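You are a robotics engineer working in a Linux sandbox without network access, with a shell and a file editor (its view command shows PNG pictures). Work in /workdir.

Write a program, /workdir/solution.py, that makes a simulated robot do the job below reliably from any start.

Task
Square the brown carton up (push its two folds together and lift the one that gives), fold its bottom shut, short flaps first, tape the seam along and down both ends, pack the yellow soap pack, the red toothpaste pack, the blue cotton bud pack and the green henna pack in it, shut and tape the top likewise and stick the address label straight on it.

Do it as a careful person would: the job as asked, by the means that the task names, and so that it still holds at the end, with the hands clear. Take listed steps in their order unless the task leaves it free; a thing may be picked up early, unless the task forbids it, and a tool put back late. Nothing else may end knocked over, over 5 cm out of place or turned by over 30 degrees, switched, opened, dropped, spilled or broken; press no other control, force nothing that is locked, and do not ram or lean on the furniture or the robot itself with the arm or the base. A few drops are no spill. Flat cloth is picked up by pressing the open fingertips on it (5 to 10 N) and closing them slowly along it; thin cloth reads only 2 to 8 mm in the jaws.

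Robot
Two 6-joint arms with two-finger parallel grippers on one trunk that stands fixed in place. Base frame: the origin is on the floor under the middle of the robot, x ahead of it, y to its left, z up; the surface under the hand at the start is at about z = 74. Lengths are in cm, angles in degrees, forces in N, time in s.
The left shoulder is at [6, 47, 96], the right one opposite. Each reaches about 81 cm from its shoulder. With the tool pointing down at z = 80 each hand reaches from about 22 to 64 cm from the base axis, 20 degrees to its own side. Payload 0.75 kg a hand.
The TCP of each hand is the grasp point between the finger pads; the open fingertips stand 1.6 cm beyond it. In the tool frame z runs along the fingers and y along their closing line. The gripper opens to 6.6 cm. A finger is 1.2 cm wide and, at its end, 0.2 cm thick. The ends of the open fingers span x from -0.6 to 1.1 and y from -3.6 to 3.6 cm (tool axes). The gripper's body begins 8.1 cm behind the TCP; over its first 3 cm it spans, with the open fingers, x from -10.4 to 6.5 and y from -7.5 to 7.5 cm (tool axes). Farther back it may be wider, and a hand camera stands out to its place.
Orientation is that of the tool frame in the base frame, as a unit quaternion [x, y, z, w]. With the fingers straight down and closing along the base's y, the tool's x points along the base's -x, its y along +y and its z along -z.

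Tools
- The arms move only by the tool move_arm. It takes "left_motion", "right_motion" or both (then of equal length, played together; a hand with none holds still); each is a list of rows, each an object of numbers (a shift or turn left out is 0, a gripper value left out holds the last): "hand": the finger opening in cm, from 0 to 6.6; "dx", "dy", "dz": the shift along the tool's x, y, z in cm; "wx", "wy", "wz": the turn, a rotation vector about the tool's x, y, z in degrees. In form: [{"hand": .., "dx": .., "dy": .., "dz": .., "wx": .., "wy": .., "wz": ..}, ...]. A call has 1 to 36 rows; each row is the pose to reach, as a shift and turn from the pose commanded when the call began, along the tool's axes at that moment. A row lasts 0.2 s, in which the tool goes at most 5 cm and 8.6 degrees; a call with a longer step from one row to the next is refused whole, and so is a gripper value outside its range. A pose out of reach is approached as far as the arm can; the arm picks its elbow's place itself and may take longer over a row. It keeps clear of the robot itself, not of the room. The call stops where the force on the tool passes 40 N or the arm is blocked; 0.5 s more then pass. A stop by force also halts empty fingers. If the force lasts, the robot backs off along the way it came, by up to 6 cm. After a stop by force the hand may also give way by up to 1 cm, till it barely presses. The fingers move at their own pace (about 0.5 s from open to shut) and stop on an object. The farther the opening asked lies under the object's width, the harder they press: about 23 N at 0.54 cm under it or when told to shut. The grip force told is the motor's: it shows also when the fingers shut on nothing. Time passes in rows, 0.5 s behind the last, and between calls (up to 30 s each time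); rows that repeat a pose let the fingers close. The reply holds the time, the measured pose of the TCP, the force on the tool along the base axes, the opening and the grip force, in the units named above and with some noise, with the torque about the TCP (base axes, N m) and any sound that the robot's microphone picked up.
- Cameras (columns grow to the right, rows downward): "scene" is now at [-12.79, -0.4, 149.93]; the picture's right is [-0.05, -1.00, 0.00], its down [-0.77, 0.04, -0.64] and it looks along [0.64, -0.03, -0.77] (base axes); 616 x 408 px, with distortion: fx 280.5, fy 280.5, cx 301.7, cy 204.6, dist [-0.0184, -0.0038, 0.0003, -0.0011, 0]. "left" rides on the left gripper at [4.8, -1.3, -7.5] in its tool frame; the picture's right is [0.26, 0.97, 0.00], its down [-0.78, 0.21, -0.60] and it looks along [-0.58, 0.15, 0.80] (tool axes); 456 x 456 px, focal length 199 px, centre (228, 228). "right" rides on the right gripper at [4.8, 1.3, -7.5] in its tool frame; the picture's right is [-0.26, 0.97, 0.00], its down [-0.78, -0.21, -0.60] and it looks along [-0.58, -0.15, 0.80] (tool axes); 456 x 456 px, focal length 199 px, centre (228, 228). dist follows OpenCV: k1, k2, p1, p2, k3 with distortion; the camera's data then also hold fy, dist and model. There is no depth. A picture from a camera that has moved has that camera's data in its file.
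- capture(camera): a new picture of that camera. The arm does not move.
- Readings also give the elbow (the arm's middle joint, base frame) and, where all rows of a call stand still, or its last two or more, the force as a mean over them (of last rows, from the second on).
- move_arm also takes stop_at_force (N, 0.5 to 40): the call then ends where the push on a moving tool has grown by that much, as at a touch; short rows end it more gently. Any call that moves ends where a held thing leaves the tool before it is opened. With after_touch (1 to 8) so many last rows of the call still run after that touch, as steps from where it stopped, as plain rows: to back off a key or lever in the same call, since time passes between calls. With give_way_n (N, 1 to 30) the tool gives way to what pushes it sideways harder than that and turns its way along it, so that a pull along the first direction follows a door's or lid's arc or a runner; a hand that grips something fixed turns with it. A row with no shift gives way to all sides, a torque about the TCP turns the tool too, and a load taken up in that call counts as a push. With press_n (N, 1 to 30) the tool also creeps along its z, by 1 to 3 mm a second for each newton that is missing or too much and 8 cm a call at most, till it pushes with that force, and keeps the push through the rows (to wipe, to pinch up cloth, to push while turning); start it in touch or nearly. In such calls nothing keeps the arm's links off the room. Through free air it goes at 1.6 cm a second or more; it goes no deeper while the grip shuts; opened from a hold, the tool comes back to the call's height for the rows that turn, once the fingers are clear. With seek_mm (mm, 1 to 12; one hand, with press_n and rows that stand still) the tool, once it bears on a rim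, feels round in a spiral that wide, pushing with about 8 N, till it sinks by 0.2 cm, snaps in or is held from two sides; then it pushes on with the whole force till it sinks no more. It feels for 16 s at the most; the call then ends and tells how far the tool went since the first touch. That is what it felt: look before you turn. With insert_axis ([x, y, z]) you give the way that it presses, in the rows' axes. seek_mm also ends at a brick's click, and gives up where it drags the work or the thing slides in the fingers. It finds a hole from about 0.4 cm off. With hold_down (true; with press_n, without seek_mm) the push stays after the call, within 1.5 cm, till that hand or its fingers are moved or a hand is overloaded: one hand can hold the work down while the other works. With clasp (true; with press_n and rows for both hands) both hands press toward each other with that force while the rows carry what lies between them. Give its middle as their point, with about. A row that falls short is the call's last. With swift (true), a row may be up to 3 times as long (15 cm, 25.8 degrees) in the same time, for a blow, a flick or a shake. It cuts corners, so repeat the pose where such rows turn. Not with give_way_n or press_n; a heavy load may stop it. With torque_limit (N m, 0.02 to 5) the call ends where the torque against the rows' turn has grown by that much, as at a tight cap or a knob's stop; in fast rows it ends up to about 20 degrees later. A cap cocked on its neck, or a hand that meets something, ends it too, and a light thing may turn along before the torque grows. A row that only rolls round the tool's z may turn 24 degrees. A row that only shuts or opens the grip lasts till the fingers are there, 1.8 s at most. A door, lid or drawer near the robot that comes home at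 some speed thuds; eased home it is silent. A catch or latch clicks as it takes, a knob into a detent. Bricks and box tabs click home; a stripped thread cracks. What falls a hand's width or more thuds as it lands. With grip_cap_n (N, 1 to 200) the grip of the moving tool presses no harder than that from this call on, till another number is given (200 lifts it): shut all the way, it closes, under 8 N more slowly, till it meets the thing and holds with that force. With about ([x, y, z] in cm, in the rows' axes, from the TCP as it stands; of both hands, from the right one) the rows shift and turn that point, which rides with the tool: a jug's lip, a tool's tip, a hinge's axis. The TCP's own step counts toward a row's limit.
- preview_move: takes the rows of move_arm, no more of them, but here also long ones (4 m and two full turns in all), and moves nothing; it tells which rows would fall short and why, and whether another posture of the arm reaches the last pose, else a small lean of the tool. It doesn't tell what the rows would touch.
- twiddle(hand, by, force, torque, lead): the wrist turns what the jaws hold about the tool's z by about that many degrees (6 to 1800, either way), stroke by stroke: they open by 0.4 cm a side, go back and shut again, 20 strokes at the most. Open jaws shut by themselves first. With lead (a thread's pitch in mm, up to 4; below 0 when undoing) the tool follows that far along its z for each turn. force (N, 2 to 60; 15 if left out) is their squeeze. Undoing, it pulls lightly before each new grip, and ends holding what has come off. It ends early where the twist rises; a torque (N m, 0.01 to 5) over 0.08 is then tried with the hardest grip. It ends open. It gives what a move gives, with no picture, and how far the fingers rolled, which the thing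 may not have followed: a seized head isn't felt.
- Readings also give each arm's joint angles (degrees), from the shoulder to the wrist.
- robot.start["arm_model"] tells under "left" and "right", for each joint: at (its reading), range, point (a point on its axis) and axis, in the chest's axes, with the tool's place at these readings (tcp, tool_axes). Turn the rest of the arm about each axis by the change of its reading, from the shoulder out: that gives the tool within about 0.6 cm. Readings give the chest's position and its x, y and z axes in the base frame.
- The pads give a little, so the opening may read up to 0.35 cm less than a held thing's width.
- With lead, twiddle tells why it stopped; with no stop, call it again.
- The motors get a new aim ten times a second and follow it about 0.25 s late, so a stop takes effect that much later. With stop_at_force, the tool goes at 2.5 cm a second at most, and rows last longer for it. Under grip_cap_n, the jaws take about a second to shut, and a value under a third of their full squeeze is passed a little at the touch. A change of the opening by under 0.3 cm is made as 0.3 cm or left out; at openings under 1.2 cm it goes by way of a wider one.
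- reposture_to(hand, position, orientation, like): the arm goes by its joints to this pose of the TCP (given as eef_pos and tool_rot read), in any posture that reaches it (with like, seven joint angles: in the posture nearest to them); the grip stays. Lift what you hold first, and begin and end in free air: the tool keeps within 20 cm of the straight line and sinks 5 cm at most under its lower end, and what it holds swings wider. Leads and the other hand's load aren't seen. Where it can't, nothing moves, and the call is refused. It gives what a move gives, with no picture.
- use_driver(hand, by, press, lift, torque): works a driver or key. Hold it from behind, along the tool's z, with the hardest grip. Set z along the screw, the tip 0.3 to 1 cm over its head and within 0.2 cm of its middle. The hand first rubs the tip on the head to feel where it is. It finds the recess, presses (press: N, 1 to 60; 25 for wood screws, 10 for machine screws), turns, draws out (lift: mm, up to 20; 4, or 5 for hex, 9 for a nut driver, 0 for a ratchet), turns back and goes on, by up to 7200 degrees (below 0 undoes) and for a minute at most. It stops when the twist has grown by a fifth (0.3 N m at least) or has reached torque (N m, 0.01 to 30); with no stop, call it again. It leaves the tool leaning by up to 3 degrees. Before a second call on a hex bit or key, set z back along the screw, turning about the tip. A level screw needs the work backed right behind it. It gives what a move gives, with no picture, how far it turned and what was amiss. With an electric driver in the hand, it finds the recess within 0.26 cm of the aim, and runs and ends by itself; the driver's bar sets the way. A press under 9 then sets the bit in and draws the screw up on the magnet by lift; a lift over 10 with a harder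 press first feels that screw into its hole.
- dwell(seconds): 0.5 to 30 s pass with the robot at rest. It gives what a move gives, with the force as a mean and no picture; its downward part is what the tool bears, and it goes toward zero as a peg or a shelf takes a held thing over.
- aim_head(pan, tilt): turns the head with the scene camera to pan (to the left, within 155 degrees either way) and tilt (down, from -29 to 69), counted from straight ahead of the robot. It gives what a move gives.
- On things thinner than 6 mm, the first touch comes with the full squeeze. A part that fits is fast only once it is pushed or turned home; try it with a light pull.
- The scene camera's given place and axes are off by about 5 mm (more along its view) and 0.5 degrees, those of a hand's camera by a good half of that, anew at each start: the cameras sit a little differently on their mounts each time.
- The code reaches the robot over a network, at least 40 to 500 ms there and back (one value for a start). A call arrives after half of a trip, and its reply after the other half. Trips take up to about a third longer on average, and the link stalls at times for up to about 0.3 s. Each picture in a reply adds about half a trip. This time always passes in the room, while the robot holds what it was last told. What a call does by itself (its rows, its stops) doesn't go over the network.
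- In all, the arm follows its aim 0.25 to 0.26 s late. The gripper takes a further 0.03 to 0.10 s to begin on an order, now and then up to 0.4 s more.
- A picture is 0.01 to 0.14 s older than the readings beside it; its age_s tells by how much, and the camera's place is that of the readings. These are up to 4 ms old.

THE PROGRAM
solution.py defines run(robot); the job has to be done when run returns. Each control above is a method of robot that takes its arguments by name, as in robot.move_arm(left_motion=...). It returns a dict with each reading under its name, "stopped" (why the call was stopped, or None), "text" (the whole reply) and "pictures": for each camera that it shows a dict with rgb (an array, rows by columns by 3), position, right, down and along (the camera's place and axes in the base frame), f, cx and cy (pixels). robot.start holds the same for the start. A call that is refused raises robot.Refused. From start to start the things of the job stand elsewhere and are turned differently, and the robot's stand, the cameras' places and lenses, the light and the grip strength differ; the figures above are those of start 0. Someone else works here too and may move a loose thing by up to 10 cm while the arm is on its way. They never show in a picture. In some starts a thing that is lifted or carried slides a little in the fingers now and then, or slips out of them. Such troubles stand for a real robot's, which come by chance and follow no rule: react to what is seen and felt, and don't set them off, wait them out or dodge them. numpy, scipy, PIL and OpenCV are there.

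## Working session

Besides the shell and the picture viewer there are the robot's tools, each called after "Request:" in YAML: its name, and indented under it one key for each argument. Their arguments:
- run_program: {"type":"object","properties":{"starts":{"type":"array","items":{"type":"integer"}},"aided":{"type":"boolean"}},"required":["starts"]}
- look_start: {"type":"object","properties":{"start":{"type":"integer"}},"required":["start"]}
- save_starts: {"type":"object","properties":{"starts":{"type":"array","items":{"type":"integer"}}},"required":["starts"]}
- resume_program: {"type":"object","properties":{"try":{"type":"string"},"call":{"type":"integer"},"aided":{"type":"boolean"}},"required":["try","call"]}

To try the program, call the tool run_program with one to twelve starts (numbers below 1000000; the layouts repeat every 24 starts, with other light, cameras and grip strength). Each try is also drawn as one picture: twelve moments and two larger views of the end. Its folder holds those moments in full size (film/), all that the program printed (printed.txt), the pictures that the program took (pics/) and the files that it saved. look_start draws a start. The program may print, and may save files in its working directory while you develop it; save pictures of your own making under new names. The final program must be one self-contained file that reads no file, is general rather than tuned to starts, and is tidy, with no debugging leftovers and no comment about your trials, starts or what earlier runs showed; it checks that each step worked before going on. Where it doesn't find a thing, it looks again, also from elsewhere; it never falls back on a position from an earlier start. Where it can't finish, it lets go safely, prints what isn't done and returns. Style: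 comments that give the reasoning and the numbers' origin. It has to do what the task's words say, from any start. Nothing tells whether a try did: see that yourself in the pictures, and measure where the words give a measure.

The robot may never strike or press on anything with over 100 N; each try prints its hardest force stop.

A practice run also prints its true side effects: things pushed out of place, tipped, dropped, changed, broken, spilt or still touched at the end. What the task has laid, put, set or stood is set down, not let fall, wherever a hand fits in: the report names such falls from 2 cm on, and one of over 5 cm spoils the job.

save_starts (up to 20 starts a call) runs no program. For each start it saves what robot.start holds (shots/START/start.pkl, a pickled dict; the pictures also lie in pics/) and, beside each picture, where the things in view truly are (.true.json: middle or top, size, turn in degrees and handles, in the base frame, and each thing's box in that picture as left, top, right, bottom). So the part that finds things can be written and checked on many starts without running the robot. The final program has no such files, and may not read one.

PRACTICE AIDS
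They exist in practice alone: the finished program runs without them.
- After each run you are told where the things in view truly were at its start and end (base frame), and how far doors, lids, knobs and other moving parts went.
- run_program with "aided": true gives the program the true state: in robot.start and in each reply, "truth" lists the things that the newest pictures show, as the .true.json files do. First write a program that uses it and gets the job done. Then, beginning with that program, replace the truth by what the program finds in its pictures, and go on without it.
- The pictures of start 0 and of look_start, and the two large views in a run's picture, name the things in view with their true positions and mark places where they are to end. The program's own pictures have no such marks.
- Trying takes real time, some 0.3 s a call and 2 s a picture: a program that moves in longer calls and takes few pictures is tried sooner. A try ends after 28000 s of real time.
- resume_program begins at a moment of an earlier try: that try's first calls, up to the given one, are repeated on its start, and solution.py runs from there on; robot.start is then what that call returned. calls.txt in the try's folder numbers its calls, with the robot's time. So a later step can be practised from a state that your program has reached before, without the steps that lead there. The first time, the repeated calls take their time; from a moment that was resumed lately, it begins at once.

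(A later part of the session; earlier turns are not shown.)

```bash
cd /workdir && ls && wc -l src/*.py && cat mk.sh
```

```text
__pycache__
an1.py
an2.py
an3.py
an4.py
an5.py
b.sh
c1.py
dry.py
dry2.py
ds.py
ed.py
ev.py
exp
fr.py
gf.py
gl.py
lay.py
lf.py
lg.py
m.py
mk.sh
mv.py
pics
rc.py
rs.py
runs
shots
solution.py
src
src_068
st.py
start0
t1.py
t2.py
t3.py
t4.py
t5.py
v
   309 src/core.py
    71 src/dbg.py
   147 src/dev.py
   479 src/eyes.py
   854 src/job.py
    98 src/model.py
  1958 total
#!/bin/bash
# mk.sh [see|verb] [RUN STAGE] [LAST] : builds solution.py for development
cd /workdir; M=$1
python3 - "$@" <<'P' > exp/_cfg.py
import sys,glob,pickle,os
a=sys.argv[1:]
if a[0]=='verb': print('VERB=True')
if len(a)>2 and a[1]!='-':
    r,_,st=a[1].partition('_'); d=glob.glob(f'runs/{int(r):03d}_start'+(st or '*'))[0]; L=pickle.load(open(d+'/log.pkl','rb')); base=int(open(d+'/base.txt').read()) if os.path.exists(d+'/base.txt') else 0
    k,e=next((k,e) for k,e in enumerate(L) if e.get('memo') and e['memo'][0]==int(a[2]))
    print(f"STATE={e['memo'][1]!r}\nBASE={base+k+1}\nFIRST={a[2]}"); print('resume',d,base+k+1,file=sys.stderr)
if len(a)>3: print(f'LAST={a[3]}')
P
E=src/eyes.py; [ -f $E ] || E=
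cat src/core.py src/model.py $E src/job.py src/dev.py exp/_cfg.py $EXTRA > solution.py; python3 -m py_compile solution.py
```

```bash
cd /workdir && cat src/core.py
```

```text
import copy
import math
from functools import partial
import numpy as np
import cv2
from scipy.spatial.transform import Rotation as Rot
from scipy.optimize import least_squares, minimize

UP = np.array([0.0, 0.0, 1.0])
SHOULDER = {"left": np.array([6.0, 47.0, 96.0]), "right": np.array([6.0, -47.0, 96.0])}
SIDE = {"left": 1.0, "right": -1.0}


def vec(*a):
    return np.array(a, float)


def unit(v):
    v = np.asarray(v, float)
    return v / np.linalg.norm(v)


def sin(deg):
    return math.sin(math.radians(deg))


def cos(deg):
    return math.cos(math.radians(deg))


def wrap(deg, period=360):
    return (deg + period / 2) % period - period / 2


def azimuth(v):
    return math.degrees(math.atan2(v[1], v[0]))


def level(v):
    return v * vec(1, 1, 0)


def turn(axis, deg):
    return rotation(unit(axis) * deg)


def rotation(degrees):
    """The matrix of a rotation vector."""
    return cv2.Rodrigues(np.radians(degrees))[0]


def heading(deg):
    return vec(math.cos(math.radians(deg)), math.sin(math.radians(deg)), 0)


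def frame_zy(z, y):
    """Tool axes with the fingers along z and their closing line as near y as can be."""
    z = unit(z)
    y = unit(np.asarray(y, float) - z * np.dot(y, z))
    return np.column_stack([np.cross(y, z), y, z])


def aim(toward, dip, roll=0.0):
    """Tool axes: fingers toward the azimuth, dip degrees under the level, closing level at roll 0
    (the hand's camera is then under the fingers)."""
    h = heading(toward)
    z = h * math.cos(math.radians(dip)) - UP * math.sin(math.radians(dip))
    return frame_zy(z, np.cross(UP, h)) @ turn([0, 0, 1], roll)


def angle_between(Ra, Rb):
    return math.degrees(Rot.from_matrix(Ra.T @ Rb).magnitude())


# Link lengths and joint ranges as in robot.start["arm_model"]; the wrist's three axes meet.
UPPER, FORE, HAND, CRANK = 30.58, 30.0, 20.0, 11.23
JOINT_LO = vec(-175, -104, 2, -175, -105, -175)
JOINT_HI = vec(175, 70, 178, 175, 126, 175)


def arm_postures(side, p, R):
    """Joint angles (wrist plain, wrist flipped) that give the pose, or the nearest one in reach, and the reach to spare in cm."""
    w = p - HAND * R[:, 2] - SHOULDER[side]
    az = math.degrees(math.atan2(w[1], w[0]))
    d = np.linalg.norm(w)
    spare = UPPER + FORE - d
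    d = min(d, UPPER + FORE - 0.3)
    bend = math.degrees(math.acos(np.clip((d * d - UPPER ** 2 - FORE ** 2) / (2 * UPPER * FORE), -1, 1)))
    lead = math.degrees(math.atan2(FORE * math.sin(math.radians(bend)), UPPER + FORE * math.cos(math.radians(bend))))
    q2 = math.degrees(math.atan2(math.hypot(w[0], w[1]), w[2])) - lead - CRANK
    q3 = bend + CRANK
    M = aim(az, q2 + q3 - 90).T @ R
    a, b, c = Rot.from_matrix(M).as_euler("ZYZ", degrees=True)
    s = -SIDE[side]
    return [vec(s * az, q2, q3, s * wrap(a + k), sign * b, s * wrap(c + k)) for k, sign in ((0, 1), (180, -1))], spare


def posture(side, p, R, near=None, margin=0.0):
    """The joint angles for a pose that lie nearest to the given ones, within the joints' ranges."""
    both, spare = arm_postures(side, p, R)
    fit = [q for q in both if (q > JOINT_LO + margin).all() and (q < JOINT_HI - margin).all()]
    if spare < margin - 4 or not fit:
        raise OutOfReach(f"the {side} hand can't reach {np.round(p)}")
    return fit[0] if near is None else min(fit, key=lambda q: np.abs(q - near).sum())


def leeway(side, poses):
    """For the wrist plain and flipped: the joint angles at the first pose, and how many degrees the
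    joints keep from their stops on the way through all."""
    q = np.array([arm_postures(side, w[0], w[1])[0] for w in poses])
    q = np.unwrap(q, period=360, axis=0)
    return [(q[0, k], np.minimum(q[:, k] - JOINT_LO, JOINT_HI - q[:, k]).min()) for k in (0, 1)]


def ease(side, poses):
    """How many degrees the joints keep from their stops, and the wrist from straight, on the way through the poses."""
    bent = min(abs(arm_postures(side, *pose[:2])[0][0][4]) for pose in poses)
    return min(bent, max(room for _, room in leeway(side, poses)))


def posture_for(side, poses, near):
    """The nearest posture at the first pose, unless the other leaves clearly more room for the rest."""
    posture(side, *poses[0][:2])
    return min(leeway(side, poses), key=lambda w: np.abs(w[0] - near).sum() + 100 * max(0, 12 - w[1]))[0]


class Trouble(Exception):
    """A step did not go as planned."""


class OutOfReach(Trouble):
    pass


class Arms:
    """Turns paths in the base frame into move_arm rows. Each joint's reading is off by a fixed offset. The
    joints are soft too: each trails its aim by its friction and sags by a slowly changing bias. Either
    makes a centimetre or more at the hand, so the rows allow for all three."""

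    FRICTION = vec(0.15, 0.5, 0.45, 0.4, 0.3, 0.3)      # degrees, half the gap between coming from either side

    def __init__(self, robot):
        self.robot = robot
        self.last = robot.start
        self.offset = {side: np.zeros(6) for side in SIDE}      # true joint angles less their readings
        self.cmd = {side: self.pose(side) for side in SIDE}     # where each hand is meant to be
        self.sent = dict(self.cmd)                              # what the robot was told for that
        self.bias = {side: np.zeros(6) for side in SIDE}
        self.drag = {side: np.zeros(6) for side in SIDE}        # the way each joint last turned, -1 to 1
        self.loaded = False
        self.heard = ""

    def call(self, control, **arguments):
        try:
            self.last = control(**arguments)
        except self.robot.Refused as refusal:
            raise Trouble(refusal) from None

    def reading(self, side):
        return vec(*self.last[side + "_eef_pos"]), Rot.from_quat(self.last[side + "_tool_rot"]).as_matrix()

    def pose(self, side):
        return arm_chain(side, self.angles(side, self.reading(side)) + self.offset[side])[:2]

    def correct(self, side, offset):
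        self.cmd[side] = arm_chain(side, self.angles(side, self.cmd[side]) + offset - self.offset[side])[:2]
        self.offset[side] = offset

    def joints(self, side):
        return np.delete(vec(*self.last[side + "_joint angles"]), 2)

    def opening(self, side):
        return self.last[side + "_opening"]

    def angles(self, side, pose, near=None):
        return posture(side, *pose[:2], near=self.joints(side) if near is None else near, margin=-20)

    def lead(self, side, q0, q1):
        """The pose to ask for, so that the joints go from q0 to q1."""
        self.drag[side] = np.clip(self.drag[side] + (q1 - q0) / 0.15, -1, 1)
        return arm_chain(side, q1 - self.offset[side] - self.bias[side] + self.FRICTION * self.drag[side])[:2]

    def trim(self, side):
        """Learns the bias from a hand that hangs free."""
        lag = self.angles(side, self.reading(side)) - self.angles(side, self.sent[side])
        self.bias[side] = np.clip(lag + self.FRICTION * self.drag[side], -4, 4)

    def play(self, paths, **options):
        """paths: {side: [(p, R, opening), ...]}, one entry a row. Returns why it stopped, or None."""
        n = max(len(path) for path in paths.values())
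        paths = {side: path + path[-1:] * (n - len(path)) for side, path in paths.items()}
        done = min(n, 36)
        motions, ends = {}, {}
        for side, path in paths.items():
            p0, R0 = self.sent[side]
            q = self.angles(side, self.cmd[side])
            motions[side + "_motion"] = rows = []
            for row in path[:done]:
                q, before = self.angles(side, row, q), q
                p, R = ends[side] = self.lead(side, before, q)
                shift, swing = R0.T @ (p - p0), Rot.from_matrix(R0.T @ R).as_rotvec(degrees=True)
                rows.append(dict(zip(("dx", "dy", "dz", "wx", "wy", "wz"), map(float, (*shift, *swing)))))
                if row[2] is not None:
                    rows[-1]["hand"] = float(row[2])
        self.call(self.robot.move_arm, **motions, **options)
        self.heard += str(self.last.get("heard", ""))
        why = self.last["stopped"] or next((key for key in self.last if "out of reach" in key), None)
        idle = {side: self.cmd[side] for side in SIDE if side not in paths}
        # A stop takes the aims of both hands back to where they are, also that of one that only presses.
        for side in SIDE if self.last["stopped"] else paths:
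            self.cmd[side], self.sent[side] = (self.pose(side), self.reading(side)) if why else (paths[side][done - 1][:2], ends[side])
        # Card that slides off the fingers is told as a lost load, and rows can't lead through a straight wrist.
        slid, straight = "left the tool" in str(why) and not self.loaded, "this posture" in str(self.last.get(why))
        if slid or straight:
            done = 1 + min(range(done), key=lambda k: sum(
                np.linalg.norm(path[k][0] - self.cmd[side][0]) + angle_between(path[k][1], self.cmd[side][1]) / 5
                for side, path in paths.items()))
            if straight:
                side = why.split()[0]
                done = next((k + 1 for k in range(done, n) if abs(self.angles(side, paths[side][k])[4]) > 10), n)
                self.repost(side, posture(side, *paths[side][done - 1][:2], near=self.joints(side)))
            why = self.go(step=1.5, swing=3, options=options, **idle, **{side: path[done - 1] for side, path in paths.items()})
        if why or done == n:
            return why
        return self.play({side: path[done:] for side, path in paths.items()}, **options)

    def travel(self, then={}, **goals):
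        """Through free air by the joints, so that the wrist never has to spin round a straight line.
        then: the poses that are to follow; the wrist arrives in the posture that can go through them."""
        ways = {}
        for side, (p, R, *grip) in goals.items():
            q0 = self.angles(side, self.cmd[side])
            q1 = posture_for(side, [(p, R)] + then.get(side, []), q0)
            fine = [arm_chain(side, q0 + (q1 - q0) * k)[:2] for k in np.linspace(0, 1, 21)]
            n = 20 * max(max(np.linalg.norm(a[0] - b[0]) / 3.5, angle_between(a[1], b[1]) / 7) for a, b in zip(fine, fine[1:]))
            n = max(1, math.ceil(max(n, np.abs(q1 - q0).max() / 12)))
            # The first row is short, as it also takes up the change of lead.
            ways[side] = [(q0 + (q1 - q0) * i / n, grip[0] if grip else None) for i in (0.2, *range(1, n + 1))]
        rows = lambda side, way: [(*arm_chain(side, q)[:2], grip) for q, grip in way]
        straight = lambda step: abs(step[0][4]) < 14
        while any(ways.values()):
            # Rows can't lead through a straight wrist, where two of its axes fall together.
            bent = {side: next((i for i, step in enumerate(way) if straight(step)), len(way)) for side, way in ways.items()}
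            if any(bent.values()):
                why = self.play({side: rows(side, ways[side][:n]) for side, n in bent.items() if n})
                if why:
                    return why
            for side, n in bent.items():
                way = ways[side]
                if n < len(way):
                    n = next((i for i in range(n, len(way)) if not straight(way[i]) or i > n + 5), len(way) - 1)
                    self.repost(side, way[n][0])
                ways[side] = way[n + 1:]
        for side in goals:
            self.trim(side)
        return None

    def repost(self, side, q):
        p, R = self.lead(side, self.joints(side), q)
        self.call(self.robot.reposture_to, hand=side, position=p.tolist(), like=np.insert(q, 2, 0).tolist(),
                  orientation=Rot.from_matrix(R).as_quat().tolist())
        self.cmd[side], self.sent[side] = arm_chain(side, q)[:2], (p, R)

    def go(self, step=3.0, swing=6.5, hold=0, options={}, **goals):
        """Straight moves through the waypoints (p, R[, opening]) of each hand, in step with each other."""
        goals = {side: goal if isinstance(goal, list) else [goal] for side, goal in goals.items()}
        paths = {side: [] for side in goals}
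        at = {side: self.cmd[side] for side in goals}
        for k in range(max(len(goal) for goal in goals.values())):
            leg = {side: (*goal[min(k, len(goal) - 1)], None)[:3] for side, goal in goals.items()}
            n = max(1, math.ceil(max(max(np.linalg.norm(p - at[side][0]) / step, angle_between(at[side][1], R) / swing)
                                     for side, (p, R, _) in leg.items())))
            for side, (p, R, grip) in leg.items():
                p0, R0 = at[side]
                w = Rot.from_matrix(R0.T @ R).as_rotvec(degrees=True)
                # A long first row is split, as it also takes up the change of lead.
                split = [0.2] if k == 0 and step > 1.5 else []
                paths[side] += [(p0 + (p - p0) * i / n, R0 @ rotation(w * i / n), grip)
                                for i in (*split, *range(1, n + 1))]
                at[side] = (p, R)
        return self.play({side: path + path[-1:] * hold for side, path in paths.items()}, **options)

    def wait(self, seconds):
        self.call(self.robot.dwell, seconds=seconds)

    def picture(self, camera):
        return self.robot.capture(camera=camera)["pictures"][camera]


def arm_chain(side, q):
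    """The TCP's pose at these joint angles, and each joint's (point, axis)."""
    s = -SIDE[side]
    az = s * q[0]
    h, across = heading(az), heading(az + 90)
    lean = math.radians(q[1] + CRANK)
    elbow = SHOULDER[side] + UPPER * (h * math.sin(lean) + UP * math.cos(lean))
    R3 = aim(az, q[1] + q[2] - 90)
    wrist = elbow + FORE * R3[:, 2]
    R4 = R3 @ turn([0, 0, 1], s * q[3])
    R = R4 @ turn([0, 1, 0], q[4]) @ turn([0, 0, 1], s * q[5])
    joints = [(SHOULDER[side], s * UP), (SHOULDER[side], across), (elbow, across),
              (wrist, s * R3[:, 2]), (wrist, R4[:, 1]), (wrist, s * R[:, 2])]
    return wrist + HAND * R[:, 2], R, joints


def jacobian(side, q):
    """TCP shift (cm) and turn (rad) for a radian of each joint."""
    p, _, joints = arm_chain(side, q)
    return np.array([np.r_[np.cross(a, p - o), a] for o, a in joints]).T
```

```bash
cd /workdir && sed -n 1,430p src/job.py
```

```text
# ---------------------------------------------------------------- the job

TIP = vec(0.25, 0, 1.6)              # the middle of the fingers' ends, in the tool frame
NO_FORCE = vec(0, 0, 0)
STIFFNESS = vec(50, 260, 230, 60, 150, 10)      # of the joints in N m/rad, from their lag under known loads
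PARK = {side: (vec(40, 46 * SIDE[side], 104), aim(0, 65)) for side in SIDE}    # clear of the scene camera's view
GUN_GRIP = vec(-4.3, -1.56, -0.3)
END = LENGTH / 2 + CARD + 1.5        # from the carton's middle to the roller's on an end wall
# For the left hand: the fingers' azimuth, dip and roll, and the camera's distance. They turn all joints widely.
VIEWPOINTS = ((-90, 40, 135, 28), (-70, 25, 180, 28), (-110, 55, 0, 28), (-45, 70, 45, 28), (-45, 70, -90, 22))
OWN_FLAP = {"left": LEFT, "right": RIGHT}


def crease_torque(angle, rest):
    """N cm that bend a long flap from its rest to that angle: friction, then a spring that yields after 27 degrees."""
    return 6 + 1.2 * min(angle - rest, 0.28 * angle + 19.4)


def together(steps):
    """A list of {side: pose} as {side: list of poses}."""
    return {side: [step[side] for step in steps] for side in steps[0]}


def within_reach(side, points, R, axis, most=45, spare=3.0):
    """R turned about the axis by the least angle that brings all fingertip points well within reach."""
    def to_spare(deg):
        Q = turn(axis, deg) @ R
        return min(arm_postures(side, p - Q @ TIP, Q)[1] for p in points)
    angles = sorted(range(-most, most + 1), key=abs)
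    return turn(axis, next((a for a in angles if to_spare(a) >= spare), None) or
                (0 if to_spare(0) >= spare else max(angles, key=to_spare))) @ R


def gun_axes(along, pitch):
    """The gun's axes when it is drawn toward that azimuth, its handle raised by pitch ahead of the roller."""
    d = heading(along)
    x, y = -cos(pitch) * d - sin(pitch) * UP, -sin(pitch) * d + cos(pitch) * UP
    return np.column_stack([x, y, np.cross(x, y)])


class Job:
    def __init__(self, robot):
        self.robot = robot
        self.arms = Arms(robot)
        self.eyes = Eyes(self.arms)
        self.box = self.gun_home = self.pack_home = None
        self.turned = None                  # how the carton would stand if a turn under way came to its end

    # ------------------------------------------------------------ moving

    def touch(self, side, point, R, force=NO_FORCE, grip=None, at=TIP):
        """The command that puts a point of the hand there and lets it push with that force. The force
        readings are mostly friction, but the joints are springs, so a force is a known lead of the command."""
        q = posture(side, point - R @ at, R, near=self.arms.joints(side), margin=-10)
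        J = jacobian(side, q)
        torque = (J[:3].T @ force + J[3:].T @ np.cross(R @ at, force)) / 100
        return (*arm_chain(side, q + np.degrees(torque / STIFFNESS))[:2], grip)

    def where(self, side, at=TIP):
        p, R = self.arms.pose(side)
        return p + R @ at

    def go(self, **how):
        why = self.arms.go(**how)
        if why:
            raise Trouble(why)

    def travel(self, **how):
        why = self.arms.travel(**how)
        if why:
            raise Trouble(why)

    def shifted(self, side, by, grip=None):
        return self.arms.cmd[side][0] + by, self.arms.cmd[side][1], grip

    def off(self, side, *moves, grip=None):
        """Waypoints that ease a pressing hand back to where it is, and move it on from there."""
        p, R = self.arms.pose(side)
        return [(p + by, R, grip) for by in (0, *moves)]

    def settle(self, side, within=0.15):
        """Brings a free hand the last millimetres to where it is meant to be."""
        for _ in range(2):
            if np.linalg.norm(self.arms.pose(side)[0] - self.arms.cmd[side][0]) > within:
                self.arms.trim(side)
                self.go(step=1, **{side: self.arms.cmd[side]})

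    def jaws(self, side, opening, rows=3):
        self.go(step=1, hold=rows - 1, **{side: (*self.arms.cmd[side], opening)})

    def park(self, *sides):
        self.travel(**{side: PARK[side] for side in sides or SIDE})

    def look(self, expected=None, *loose):
        """Finds the carton, as expected or as it was before. loose: the flaps that may have moved."""
        expected = expected or self.box
        others = [box for box in (self.box, self.turned) if box and box.stance != expected.stance]
        self.box, self.turned = self.eyes.carton(expected, loose, *others), None
        return self.box

    def find(self, side, what, finder):
        """Looks for a thing with the scene camera, and again with the arm on that side elsewhere."""
        for shift in ((0, 0, 0), (-4, 0, 16), (-14, 8 * SIDE[side], 4)):
            if any(shift):
                self.travel(**{side: (PARK[side][0] + shift, PARK[side][1])})
            found = finder()
            if found:
                return found
        raise Trouble(f"the {what} is not to be seen")

    def approach(self, side, what, finder, hand):
        """Brings a hand over a thing, guided by its own camera, and gives the thing's place.
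        hand(place, height) is the hand's pose that high over it."""
        for attempt in range(4):
            place = self.find(side, what, finder)
            self.travel(**{side: hand(place, 11)})
            place = finder(place)
            if place:
                self.go(**{side: [hand(place, 11), hand(place, 4)]})
                place = finder(place)
            if place:
                self.go(step=1.5, **{side: hand(place, 3)})
                self.settle(side)
                return place
            self.go(**{side: self.shifted(side, 6 * UP)})
            self.park(side)
        raise Trouble(f"the {what} is not to be found from close by")

    def confirm(self):
        """Someone may have moved the carton while the hands were on their way."""
        if not self.eyes.still_there(self.box):
            raise Trouble("the carton has been moved")

    def attempts(self, what, done, step, tries=3):
        """Repeats a step until the picture after it shows it done."""
        for attempt in range(tries):
            if done():
                return
            try:
                step(attempt)
            except Trouble as trouble:
                print(f"{what}: {trouble}")
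                self.withdraw()
                self.look(self.box, *(() if self.box.stance == LYING else range(4)))
        if not done():
            raise Trouble(f"{what} did not work")

    def withdraw(self):
        """Lets go of the carton, puts back what a hand holds, and parks the hands."""
        gun, pack = self.gun_home and self.arms.opening("right") > 1.5, self.pack_home and self.arms.opening("left") > 2.5
        self.arms.loaded = bool(gun or pack)
        if gun:
            # The left hand keeps its hold on the carton until the tape has parted.
            at = self.where("right", self.roller) - self.box.top
            out = math.copysign(2.5, at @ self.box.u) * self.box.u * (at[2] < 1)
            self.arms.go(step=1, right=self.off("right", out, out + max(9 - at[2], 0) * UP))
        # Both hands ease off together, or the other would shoot the carton away.
        self.arms.go(step=0.7, **{side: self.arms.pose(side) for side in SIDE})
        if pack:
            self.put_pack_back()
        for side in ["left"] if gun else SIDE:
            p, R = self.arms.pose(side)
            if p[2] < 101:
                self.arms.go(step=1, hold=2, **{side: (p, R, 3 if 0.3 < self.arms.opening(side) < 3 else None)})
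                back = p - 4 * R[:, 2] + 2 * UP
                self.arms.go(**{side: [(back, R), (vec(back[0], back[1] + 4 * SIDE[side], max(back[2], 101)), R)]})
            self.arms.travel(**{side: PARK[side]})
        if gun:
            self.put_gun_back()
        self.pack_home = None

    # ------------------------------------------------------------ the steps

    def calibrate(self):
        """Each hand's camera looks at the flat carton from five sides."""
        for attempt in range(3):
            box = self.eyes.flat_carton()
            middle = box.corners().mean((0, 1))
            shots = [self.eyes.shot("scene")]
            for side, s in SIDE.items():
                origin, axes = self.eyes.mount[side]
                for toward, dip, roll, distance in VIEWPOINTS:
                    R = aim(s * toward, dip, s * roll)
                    # The fingers hide the picture's lower half.
                    p = middle - R @ (origin + distance * axes @ unit([0, -0.15, 1]))
                    try:
                        self.travel(**{side: (p, R, 6.6)})
                    except OutOfReach:
                        continue
                    self.arms.wait(0.5)
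                    shots.append(self.eyes.shot(side))
                self.park(side)
            if self.eyes.flat_carton().near(box, 0.5, 2) and self.eyes.calibrate(shots, box) > 0.65:
                return
        raise Trouble("the cameras don't agree on where the carton is")

    def survey(self):
        self.arms.call(self.robot.aim_head, pan=0, tilt=48)
        self.park()
        self.calibrate()
        edge = self.eyes.table_edge()
        packs = [self.find("left", name, partial(self.eyes.pack, name)) for name in PACKS]
        packs_side = min((centre + block(0, *size) @ turn(UP, yaw).T)[:, 1].min() for centre, yaw, size in packs)
        # The hands press on the carton 7.5 cm from its middle, and that point must lie over the table.
        # Nearer than 39 cm, the hand cameras would meet the robot's own platform.
        x = max(39.0, edge + 7.5)
        far = x - 39
        # The left hand needs 7.5 cm between its fold and the packs; the gun's board leaves no more on the right.
        self.flat_place = Carton(LYING, max(34.0, edge + 7), min(packs_side - 18.5, 6), -90, corner=2)
        self.stand_place = Carton(INVERTED, x, -5, -90)
        # The gun reaches both end walls only with the carton to the right, its far end turned right too.
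        self.tape_place = dict(x=x, y=-11 - 0.2 * far, yaw=-32 - 0.8 * far)
        # The left hand reaches down into the carton only if it stands near the middle.
        self.pack_place = dict(x=x, y=-2.5 + 0.75 * far, yaw=-20)
        # The right wrist bends far enough to lay the label only if the seam points straight ahead.
        self.label_place = dict(x=42.5, y=-8, yaw=0)
        self.box = self.eyes.flat_carton()

    def square_up(self):
        def step(attempt):
            if self.box.corner > 12:
                return self.overbend()
            if not self.box.near(self.flat_place, 1, 4):
                self.slide_flat()
            if self.box.corner <= 12 and self.box.near(self.flat_place, 1.5, 6):
                self.lift_fold(attempt)
        self.attempts("squaring the carton up", lambda: self.box.corner > 83, step, tries=9)

    def slide_flat(self):
        """Draws the flat carton to where the hands have room beside both its folds."""
        def hands(box, height, force, lead=NO_FORCE):
            middle = vec(box.x, box.y, TABLE) + WIDTH / 2 * box.u
            poses = {}
            for side, s in SIDE.items():
                point = middle - s * 12 * box.u + (1.1 - 0.05 * s + height) * UP
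                R = aim(box.yaw + 90 - 90 * s, dips[side])
                poses[side] = self.touch(side, point, R, lead - force * UP, 5)
            return poses
        dips = {}
        for side, s in SIDE.items():
            point = vec(self.box.x, self.box.y, TABLE + 6) + (WIDTH / 2 - s * 12) * self.box.u
            R = within_reach(side, [point], aim(self.box.yaw + 90 - 90 * s, 80), self.box.n, most=30)
            dips[side] = math.degrees(math.atan2(-R[2, 2], s * R[:, 2] @ self.box.u))
        start, goal = self.box, self.flat_place
        self.travel(**hands(start, 5, 0))
        self.confirm()
        self.go(step=0.7, **hands(start, 0, 4))
        # The drag on the table is about 1.5 N for each hand.
        lead = 1.5 * unit(level(goal.centre - start.centre))
        self.go(step=1, swing=3, **together([hands(start.between(goal, k), 0, 4, lead) for k in (0.5, 1)]))
        self.go(step=1.5, **{side: self.off(side, 9 * UP) for side in SIDE})
        self.park()
        self.look(goal)

    def lift_fold(self, attempt):
        """Pushes the two folds together and lifts the right one. The carton opens only if the push goes through
        its creases, to about 2 mm. The left jaws are ajar so that, with one fingertip on the table, the other
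        is at that height. The right crease is 0.9 cm up, and the right hand is set to it by its readings."""
        box = self.box
        u = box.u
        left = lambda point, force=NO_FORCE: self.touch("left", point, aim(box.yaw, 63, -90), force, 0.5)
        right = lambda point, force=NO_FORCE, dip=64: self.touch("right", point, aim(box.yaw + 180, dip, 90), force, 0)
        # The left fingers come down 0.8 cm clear of their fold, on its near part, where the arms are stiffer.
        stop = vec(box.x, box.y, TABLE + 0.2) - (LENGTH / 2 + 1.25) * u - 2.5 * box.n
        span, height = LENGTH + WIDTH + 0.7, TABLE + (0.8, 0.92, 0.7)[attempt % 3]
        facing = lambda gap: level(stop + (span + gap) * u) + height * UP
        self.travel(left=left(stop + 5 * UP), right=right(facing(1.7) + 5 * UP))
        self.confirm()
        self.go(step=0.7, left=left(stop + 0.5 * UP), right=right(facing(1.7) + 0.3 * UP))
        self.settle("left")
        self.go(step=0.3, left=left(stop, -6 * UP), right=right(facing(1.4)))
        stop, error = self.where("left"), 0
        for gap in (1.2, 1, 0.8, 0.4, 0.1):
            error += 0.8 * (self.where("right")[2] - height)
            self.go(step=0.3, right=right(facing(gap) - error * UP))
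        fold, harder = facing(0) - error * UP, min(1.1 + 0.1 * attempt, 1.45)
        self.go(step=0.5, left=left(stop, 11 * harder * u - 6 * UP), right=right(fold, -11 * harder * u))
        stop, fold = self.where("left"), self.where("right")
        # The push that the creases need falls fast as the carton opens.
        for angle, push, dip in ((6, 11, 64), (10, 10, 65), (16, 7, 67), (25, 4, 70), (40, 3, 70), (60, 2, 70), (74, 2, 70)):
            point = (fold + WIDTH * ((cos(angle) - 1) * u + (sin(angle) - sin(2)) * UP)
                     - 1.5 * np.clip((angle - 25) / 35, 0, 1) * UP)
            self.go(step=1, swing=5, left=left(stop, harder * push * u - 4 * UP),
                    right=right(point, -harder * push * u + (3 if angle < 45 else 1) * UP, dip))
            # By now the folds should have come 1.8 cm nearer to each other.
            if angle == 40 and math.dist(self.where("left"), self.where("right")) > math.dist(stop, fold) - 0.7:
                self.go(step=1, right=[right(fold + 5 * UP, -4 * u), right(fold, -4 * u)])
                raise Trouble("the carton came up flat")
        self.arms.wait(2)
        self.go(step=1, left=self.off("left"), right=self.shifted("right", 9 * u))
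        self.go(step=2, left=self.off("left", -2 * u + 3 * UP, -4 * u + 14 * UP),
                right=[self.shifted("right", 2 * u + UP), self.shifted("right", 3 * u + 8 * UP)])
        self.park()
        self.look(box.but(corner=27))

    def overbend(self):
        """The creases spring back by about 44 degrees, so the carton is bent on to their stop at 135.
        The raised fold rides between the open right fingers, and the left ones keep the carton from sliding."""
        box = self.box
        u = box.u
        foot = vec(box.x, box.y, TABLE + CARD) - LENGTH / 2 * u
        room = np.clip(foot[1] - 1.5, 0, 11)

        def fold(angle, shift):
            return (foot + (LENGTH + shift) * u + WIDTH * (cos(angle) * u + sin(angle) * UP)
                    + CARD * (UP + math.tan(math.radians(min(angle, 100) / 2)) * u))

        def stop(shift, dip, gap=0.0, height=0.7, force=0):
            return self.touch("left", foot + (shift - 0.6 - gap) * u + height * UP, aim(box.yaw, dip, -90), force * u, 0)

        def groove(angle, shift, dip, push, press):
            """With the jaws 4 cm open, the fold touches the upper finger and the wall the lower one's end.
            push turns the wall; press runs along it, and gives the carton its grip on the table."""
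            wall, slope = cos(angle) * u + sin(angle) * UP, max(angle, dip)
            point = (fold(angle, shift) - 4 * cos(dip) / sin(slope) * (cos(slope) * u + sin(slope) * UP)
                     + 2 * cos(dip) * UP - (2 * sin(dip) + 0.5) * u)
            force = push * (cos(angle) * UP - sin(angle) * u) + (angle < 70) * UP - press * (wall if angle < 125 else UP)
            return self.touch("right", point, aim(box.yaw + 180, dip, 90), force, 4)

        R = aim(box.yaw + 180, 55, 90)
        dip = np.interp(box.corner, (45, 90), (61, 45))
        beside = lambda depth: self.touch("right", fold(box.corner, 0) + depth * R[:, 2], R, grip=6)
        self.travel(then=dict(left=[stop(0, dip), stop(room, 52), stop(room, 45)]), left=stop(0, dip, 2, 12), right=beside(-8))
        self.confirm()
        self.go(step=1.5, left=[stop(0, dip, 1.2, 0.8), stop(0, dip)], right=[beside(-2), beside(2.5)])
        # The creases take about 5 N. The left hand stays until the wall leans on it, for the table's friction
        # holds the carton only from about 95 degrees on.
        for angle, share, left_dip, push, press in ((box.corner + 6, 0, dip, 2, 0), (45, 0.2, 61, 3, 0), (60, 0.5, 60, 4, 1),
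                                                    (75, 0.8, 54, 4.5, 3), (90, 1, 45, 5, 8), (102, 1, 44, 5, 13)):
            if angle >= box.corner + 6:
                self.go(step=1, swing=5, left=stop(share * room, left_dip, force=push), right=groove(angle, share * room, 55, push, press))
        self.arms.wait(2)
        before = self.where("right")
        self.go(step=1, left=self.off("left", -2 * u + UP, -3 * u + 4.5 * UP, -12 * u + 16 * UP))
        if np.linalg.norm(self.where("right") - before) > 1.2:
            raise Trouble("the carton slid away")
        for angle, dip, push, press in ((110, 55, 4, 11), (122, 60, 3, 6), (139, 70, 2, 2), (115, 60, 1, 0), (90, 55, 0, 0)):
            self.go(step=1, swing=5, hold=25 * (angle > 135), right=groove(angle, room, dip, push, press))
        self.go(step=1.5, right=self.shifted("right", 8 * u + 6 * UP))
        self.park()
        self.look(box.but(x=box.x + room * u[0], y=box.y + room * u[1], corner=91))

    def stand_up(self):
        """Clasps the end walls and turns the carton bottom up: the two left fingers turn it, and it pivots
        on the closed right ones."""
        def step(attempt):
            start, goal = self.box, self.stand_place.but(corner=self.box.corner)

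            def hands(k, force, gap=0.0, lift=0.0):
                yaw = start.yaw + k * (goal.yaw - start.yaw)
                u = heading(yaw)
                v, n = (turn(u, -90 * k) @ w for w in (heading(yaw + 90), UP))
                c = start.centre + k * (goal.centre - start.centre)
                c[2] = TABLE + (WIDTH / 2 + CARD) * cos(90 * k) + (RIM_LONG + FLAP) * sin(90 * k) + lift
                turning = np.column_stack([v, n, u]) @ turn([0, 1, 0], 20 * k)
                return dict(left=self.touch("left", c - (11.8 + gap) * u + 2 * n, turning, force * u, 6.6),
                            right=self.touch("right", c + (11.8 + gap) * u + 2 * n, aim(yaw + 180, 30), -force * u, 0))
            # The clasp creeps about 2 cm under the carton's weight, hence the 4 cm of lift.
            way = together([hands(k, 8, lift=4) for k in np.linspace(0, 1, 10)])
            self.travel(then=way, **hands(0, 0, 3, 9))
            self.confirm()
            self.go(**hands(0, 0, 2.2))
            self.go(step=1, **hands(0, 8))
            self.turned = goal
            self.go(step=1.5, swing=5, **way)
            self.go(step=0.7, **hands(1, 8))
            self.go(step=1, **hands(1, 0, 3))
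            self.go(**hands(1, 0, 8, 10))
            self.park()
            self.look(goal)
        self.attempts("standing the carton up", lambda: self.box.stance == INVERTED, step)

    def straddle(self, box, side, out, height, grip, lean=0):
        """A hand pointing down over an end wall, one finger inside it and one outside. It stands left of
        the middle, so that its camera fits between the long flaps, and leans toward its own shoulder."""
        R = turn(box.u, -SIDE[side] * lean) @ frame_zy(-UP, -box.u)
        point = box.centre - SIDE[side] * (11.2 + out) * box.u + (RIM_SHORT + height) * UP + 2.4 * box.n
        return self.touch(side, point, R, grip=grip)

    # Out from the wall and up from its rim: the inner finger sweeps the flap in and then down.
    SWEEP = ((5.5, 5), (2, 4.6), (0, 3), (-0.3, 0.5), (0, -2.2))

    def fold_bottom_short_flaps(self):
        """Pinches each short flap flat against its wall, and slides the carton to the taping place in that
        grip. The flaps then spring back to under level; any higher, the long ones would jam on their edges."""
        def step(attempt):
            start, goal = self.box, self.box.but(**self.tape_place)
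            hands = lambda k, *how: {side: self.straddle(start.between(goal, k), side, *how) for side in SIDE}
            way = together([hands(k, 0, -2.2, 0.6) for k in np.linspace(0, 1, 8)])
            self.travel(then=way, **hands(0, 7, 9, 6.6))
            self.confirm()
            self.go(step=1, **together([hands(0, out, height, 6.6) for out, height in self.SWEEP]))
            self.go(hold=2, **hands(0, 0, -2.2, 0.6))
            self.go(step=1, swing=4, hold=10, **way)
            self.go(step=1.5, **together([hands(1, 0, -2.2, grip) for grip in (2, 4, 6)] + [hands(1, 0, 2.5, 6, 10)]))
            self.go(**hands(1, 1, 12, 6, 32))
            self.park()
            self.look(goal.but(flaps=(106, 106, 0, 0)), NEAR, FAR)
        self.attempts("folding the short flaps", lambda: min(self.box.flaps[:2]) > 80, step)

    def shift_to(self, place):
        """Slides the carton to that place, clasped by its long walls. The right hand is open, and its two
        fingers set the carton's direction."""
        def step(attempt):
            start, goal = self.box, self.box.but(**place)
            overhang = FLAP * sin(max(0, -min(start.flaps[2:])))
            # Low, to pass under flaps that are spread; else steep, so that the hand camera clears the gun.
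            height, dips = (1.3, (28, 38)) if overhang > 2 else (0 if start.stance == INVERTED else 2.3, (40, 30, 58))

            def hands(k, force, gap=0.0, lift=0.0):
                box = start.between(goal, k)
                middle, out = box.centre + (height + lift) * UP, (8.25 + gap) * box.n
                return dict(left=self.touch("left", middle + out, aim(box.yaw - 60, min(dip, 33)), -force * box.n, 0),
                            right=self.touch("right", middle - out, aim(box.yaw + 90, dip), force * box.n, 6.6))
            for dip in (*dips, dips[0]):
                way = together([hands(k, 8) for k in np.linspace(0, 1, 7)])
                if ease("right", way["right"] + [hands(k, 0, 3.5, 8)["right"] for k in (1, 0)]) > 10:
                    break
            self.travel(then=way, **hands(0, 0, 3.5 + overhang, 11 + 4 * (start.stance == INVERTED)))
            self.confirm()
            self.go(**together([hands(0, 0, 3 + overhang), hands(0, 0, 2.5)]))
            self.go(step=1, **hands(0, 8))
            self.go(step=1.5, swing=4, **way)
            self.go(step=1, **hands(1, 0, 3))
            self.go(**together([hands(1, 0, 3 + overhang, 1), hands(1, 0, 3.5 + overhang, 12)]))
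            self.park()
            self.look(goal)
        self.attempts("moving the carton", lambda: self.box.near(self.box.but(**place), 2.5, 6), step)
```

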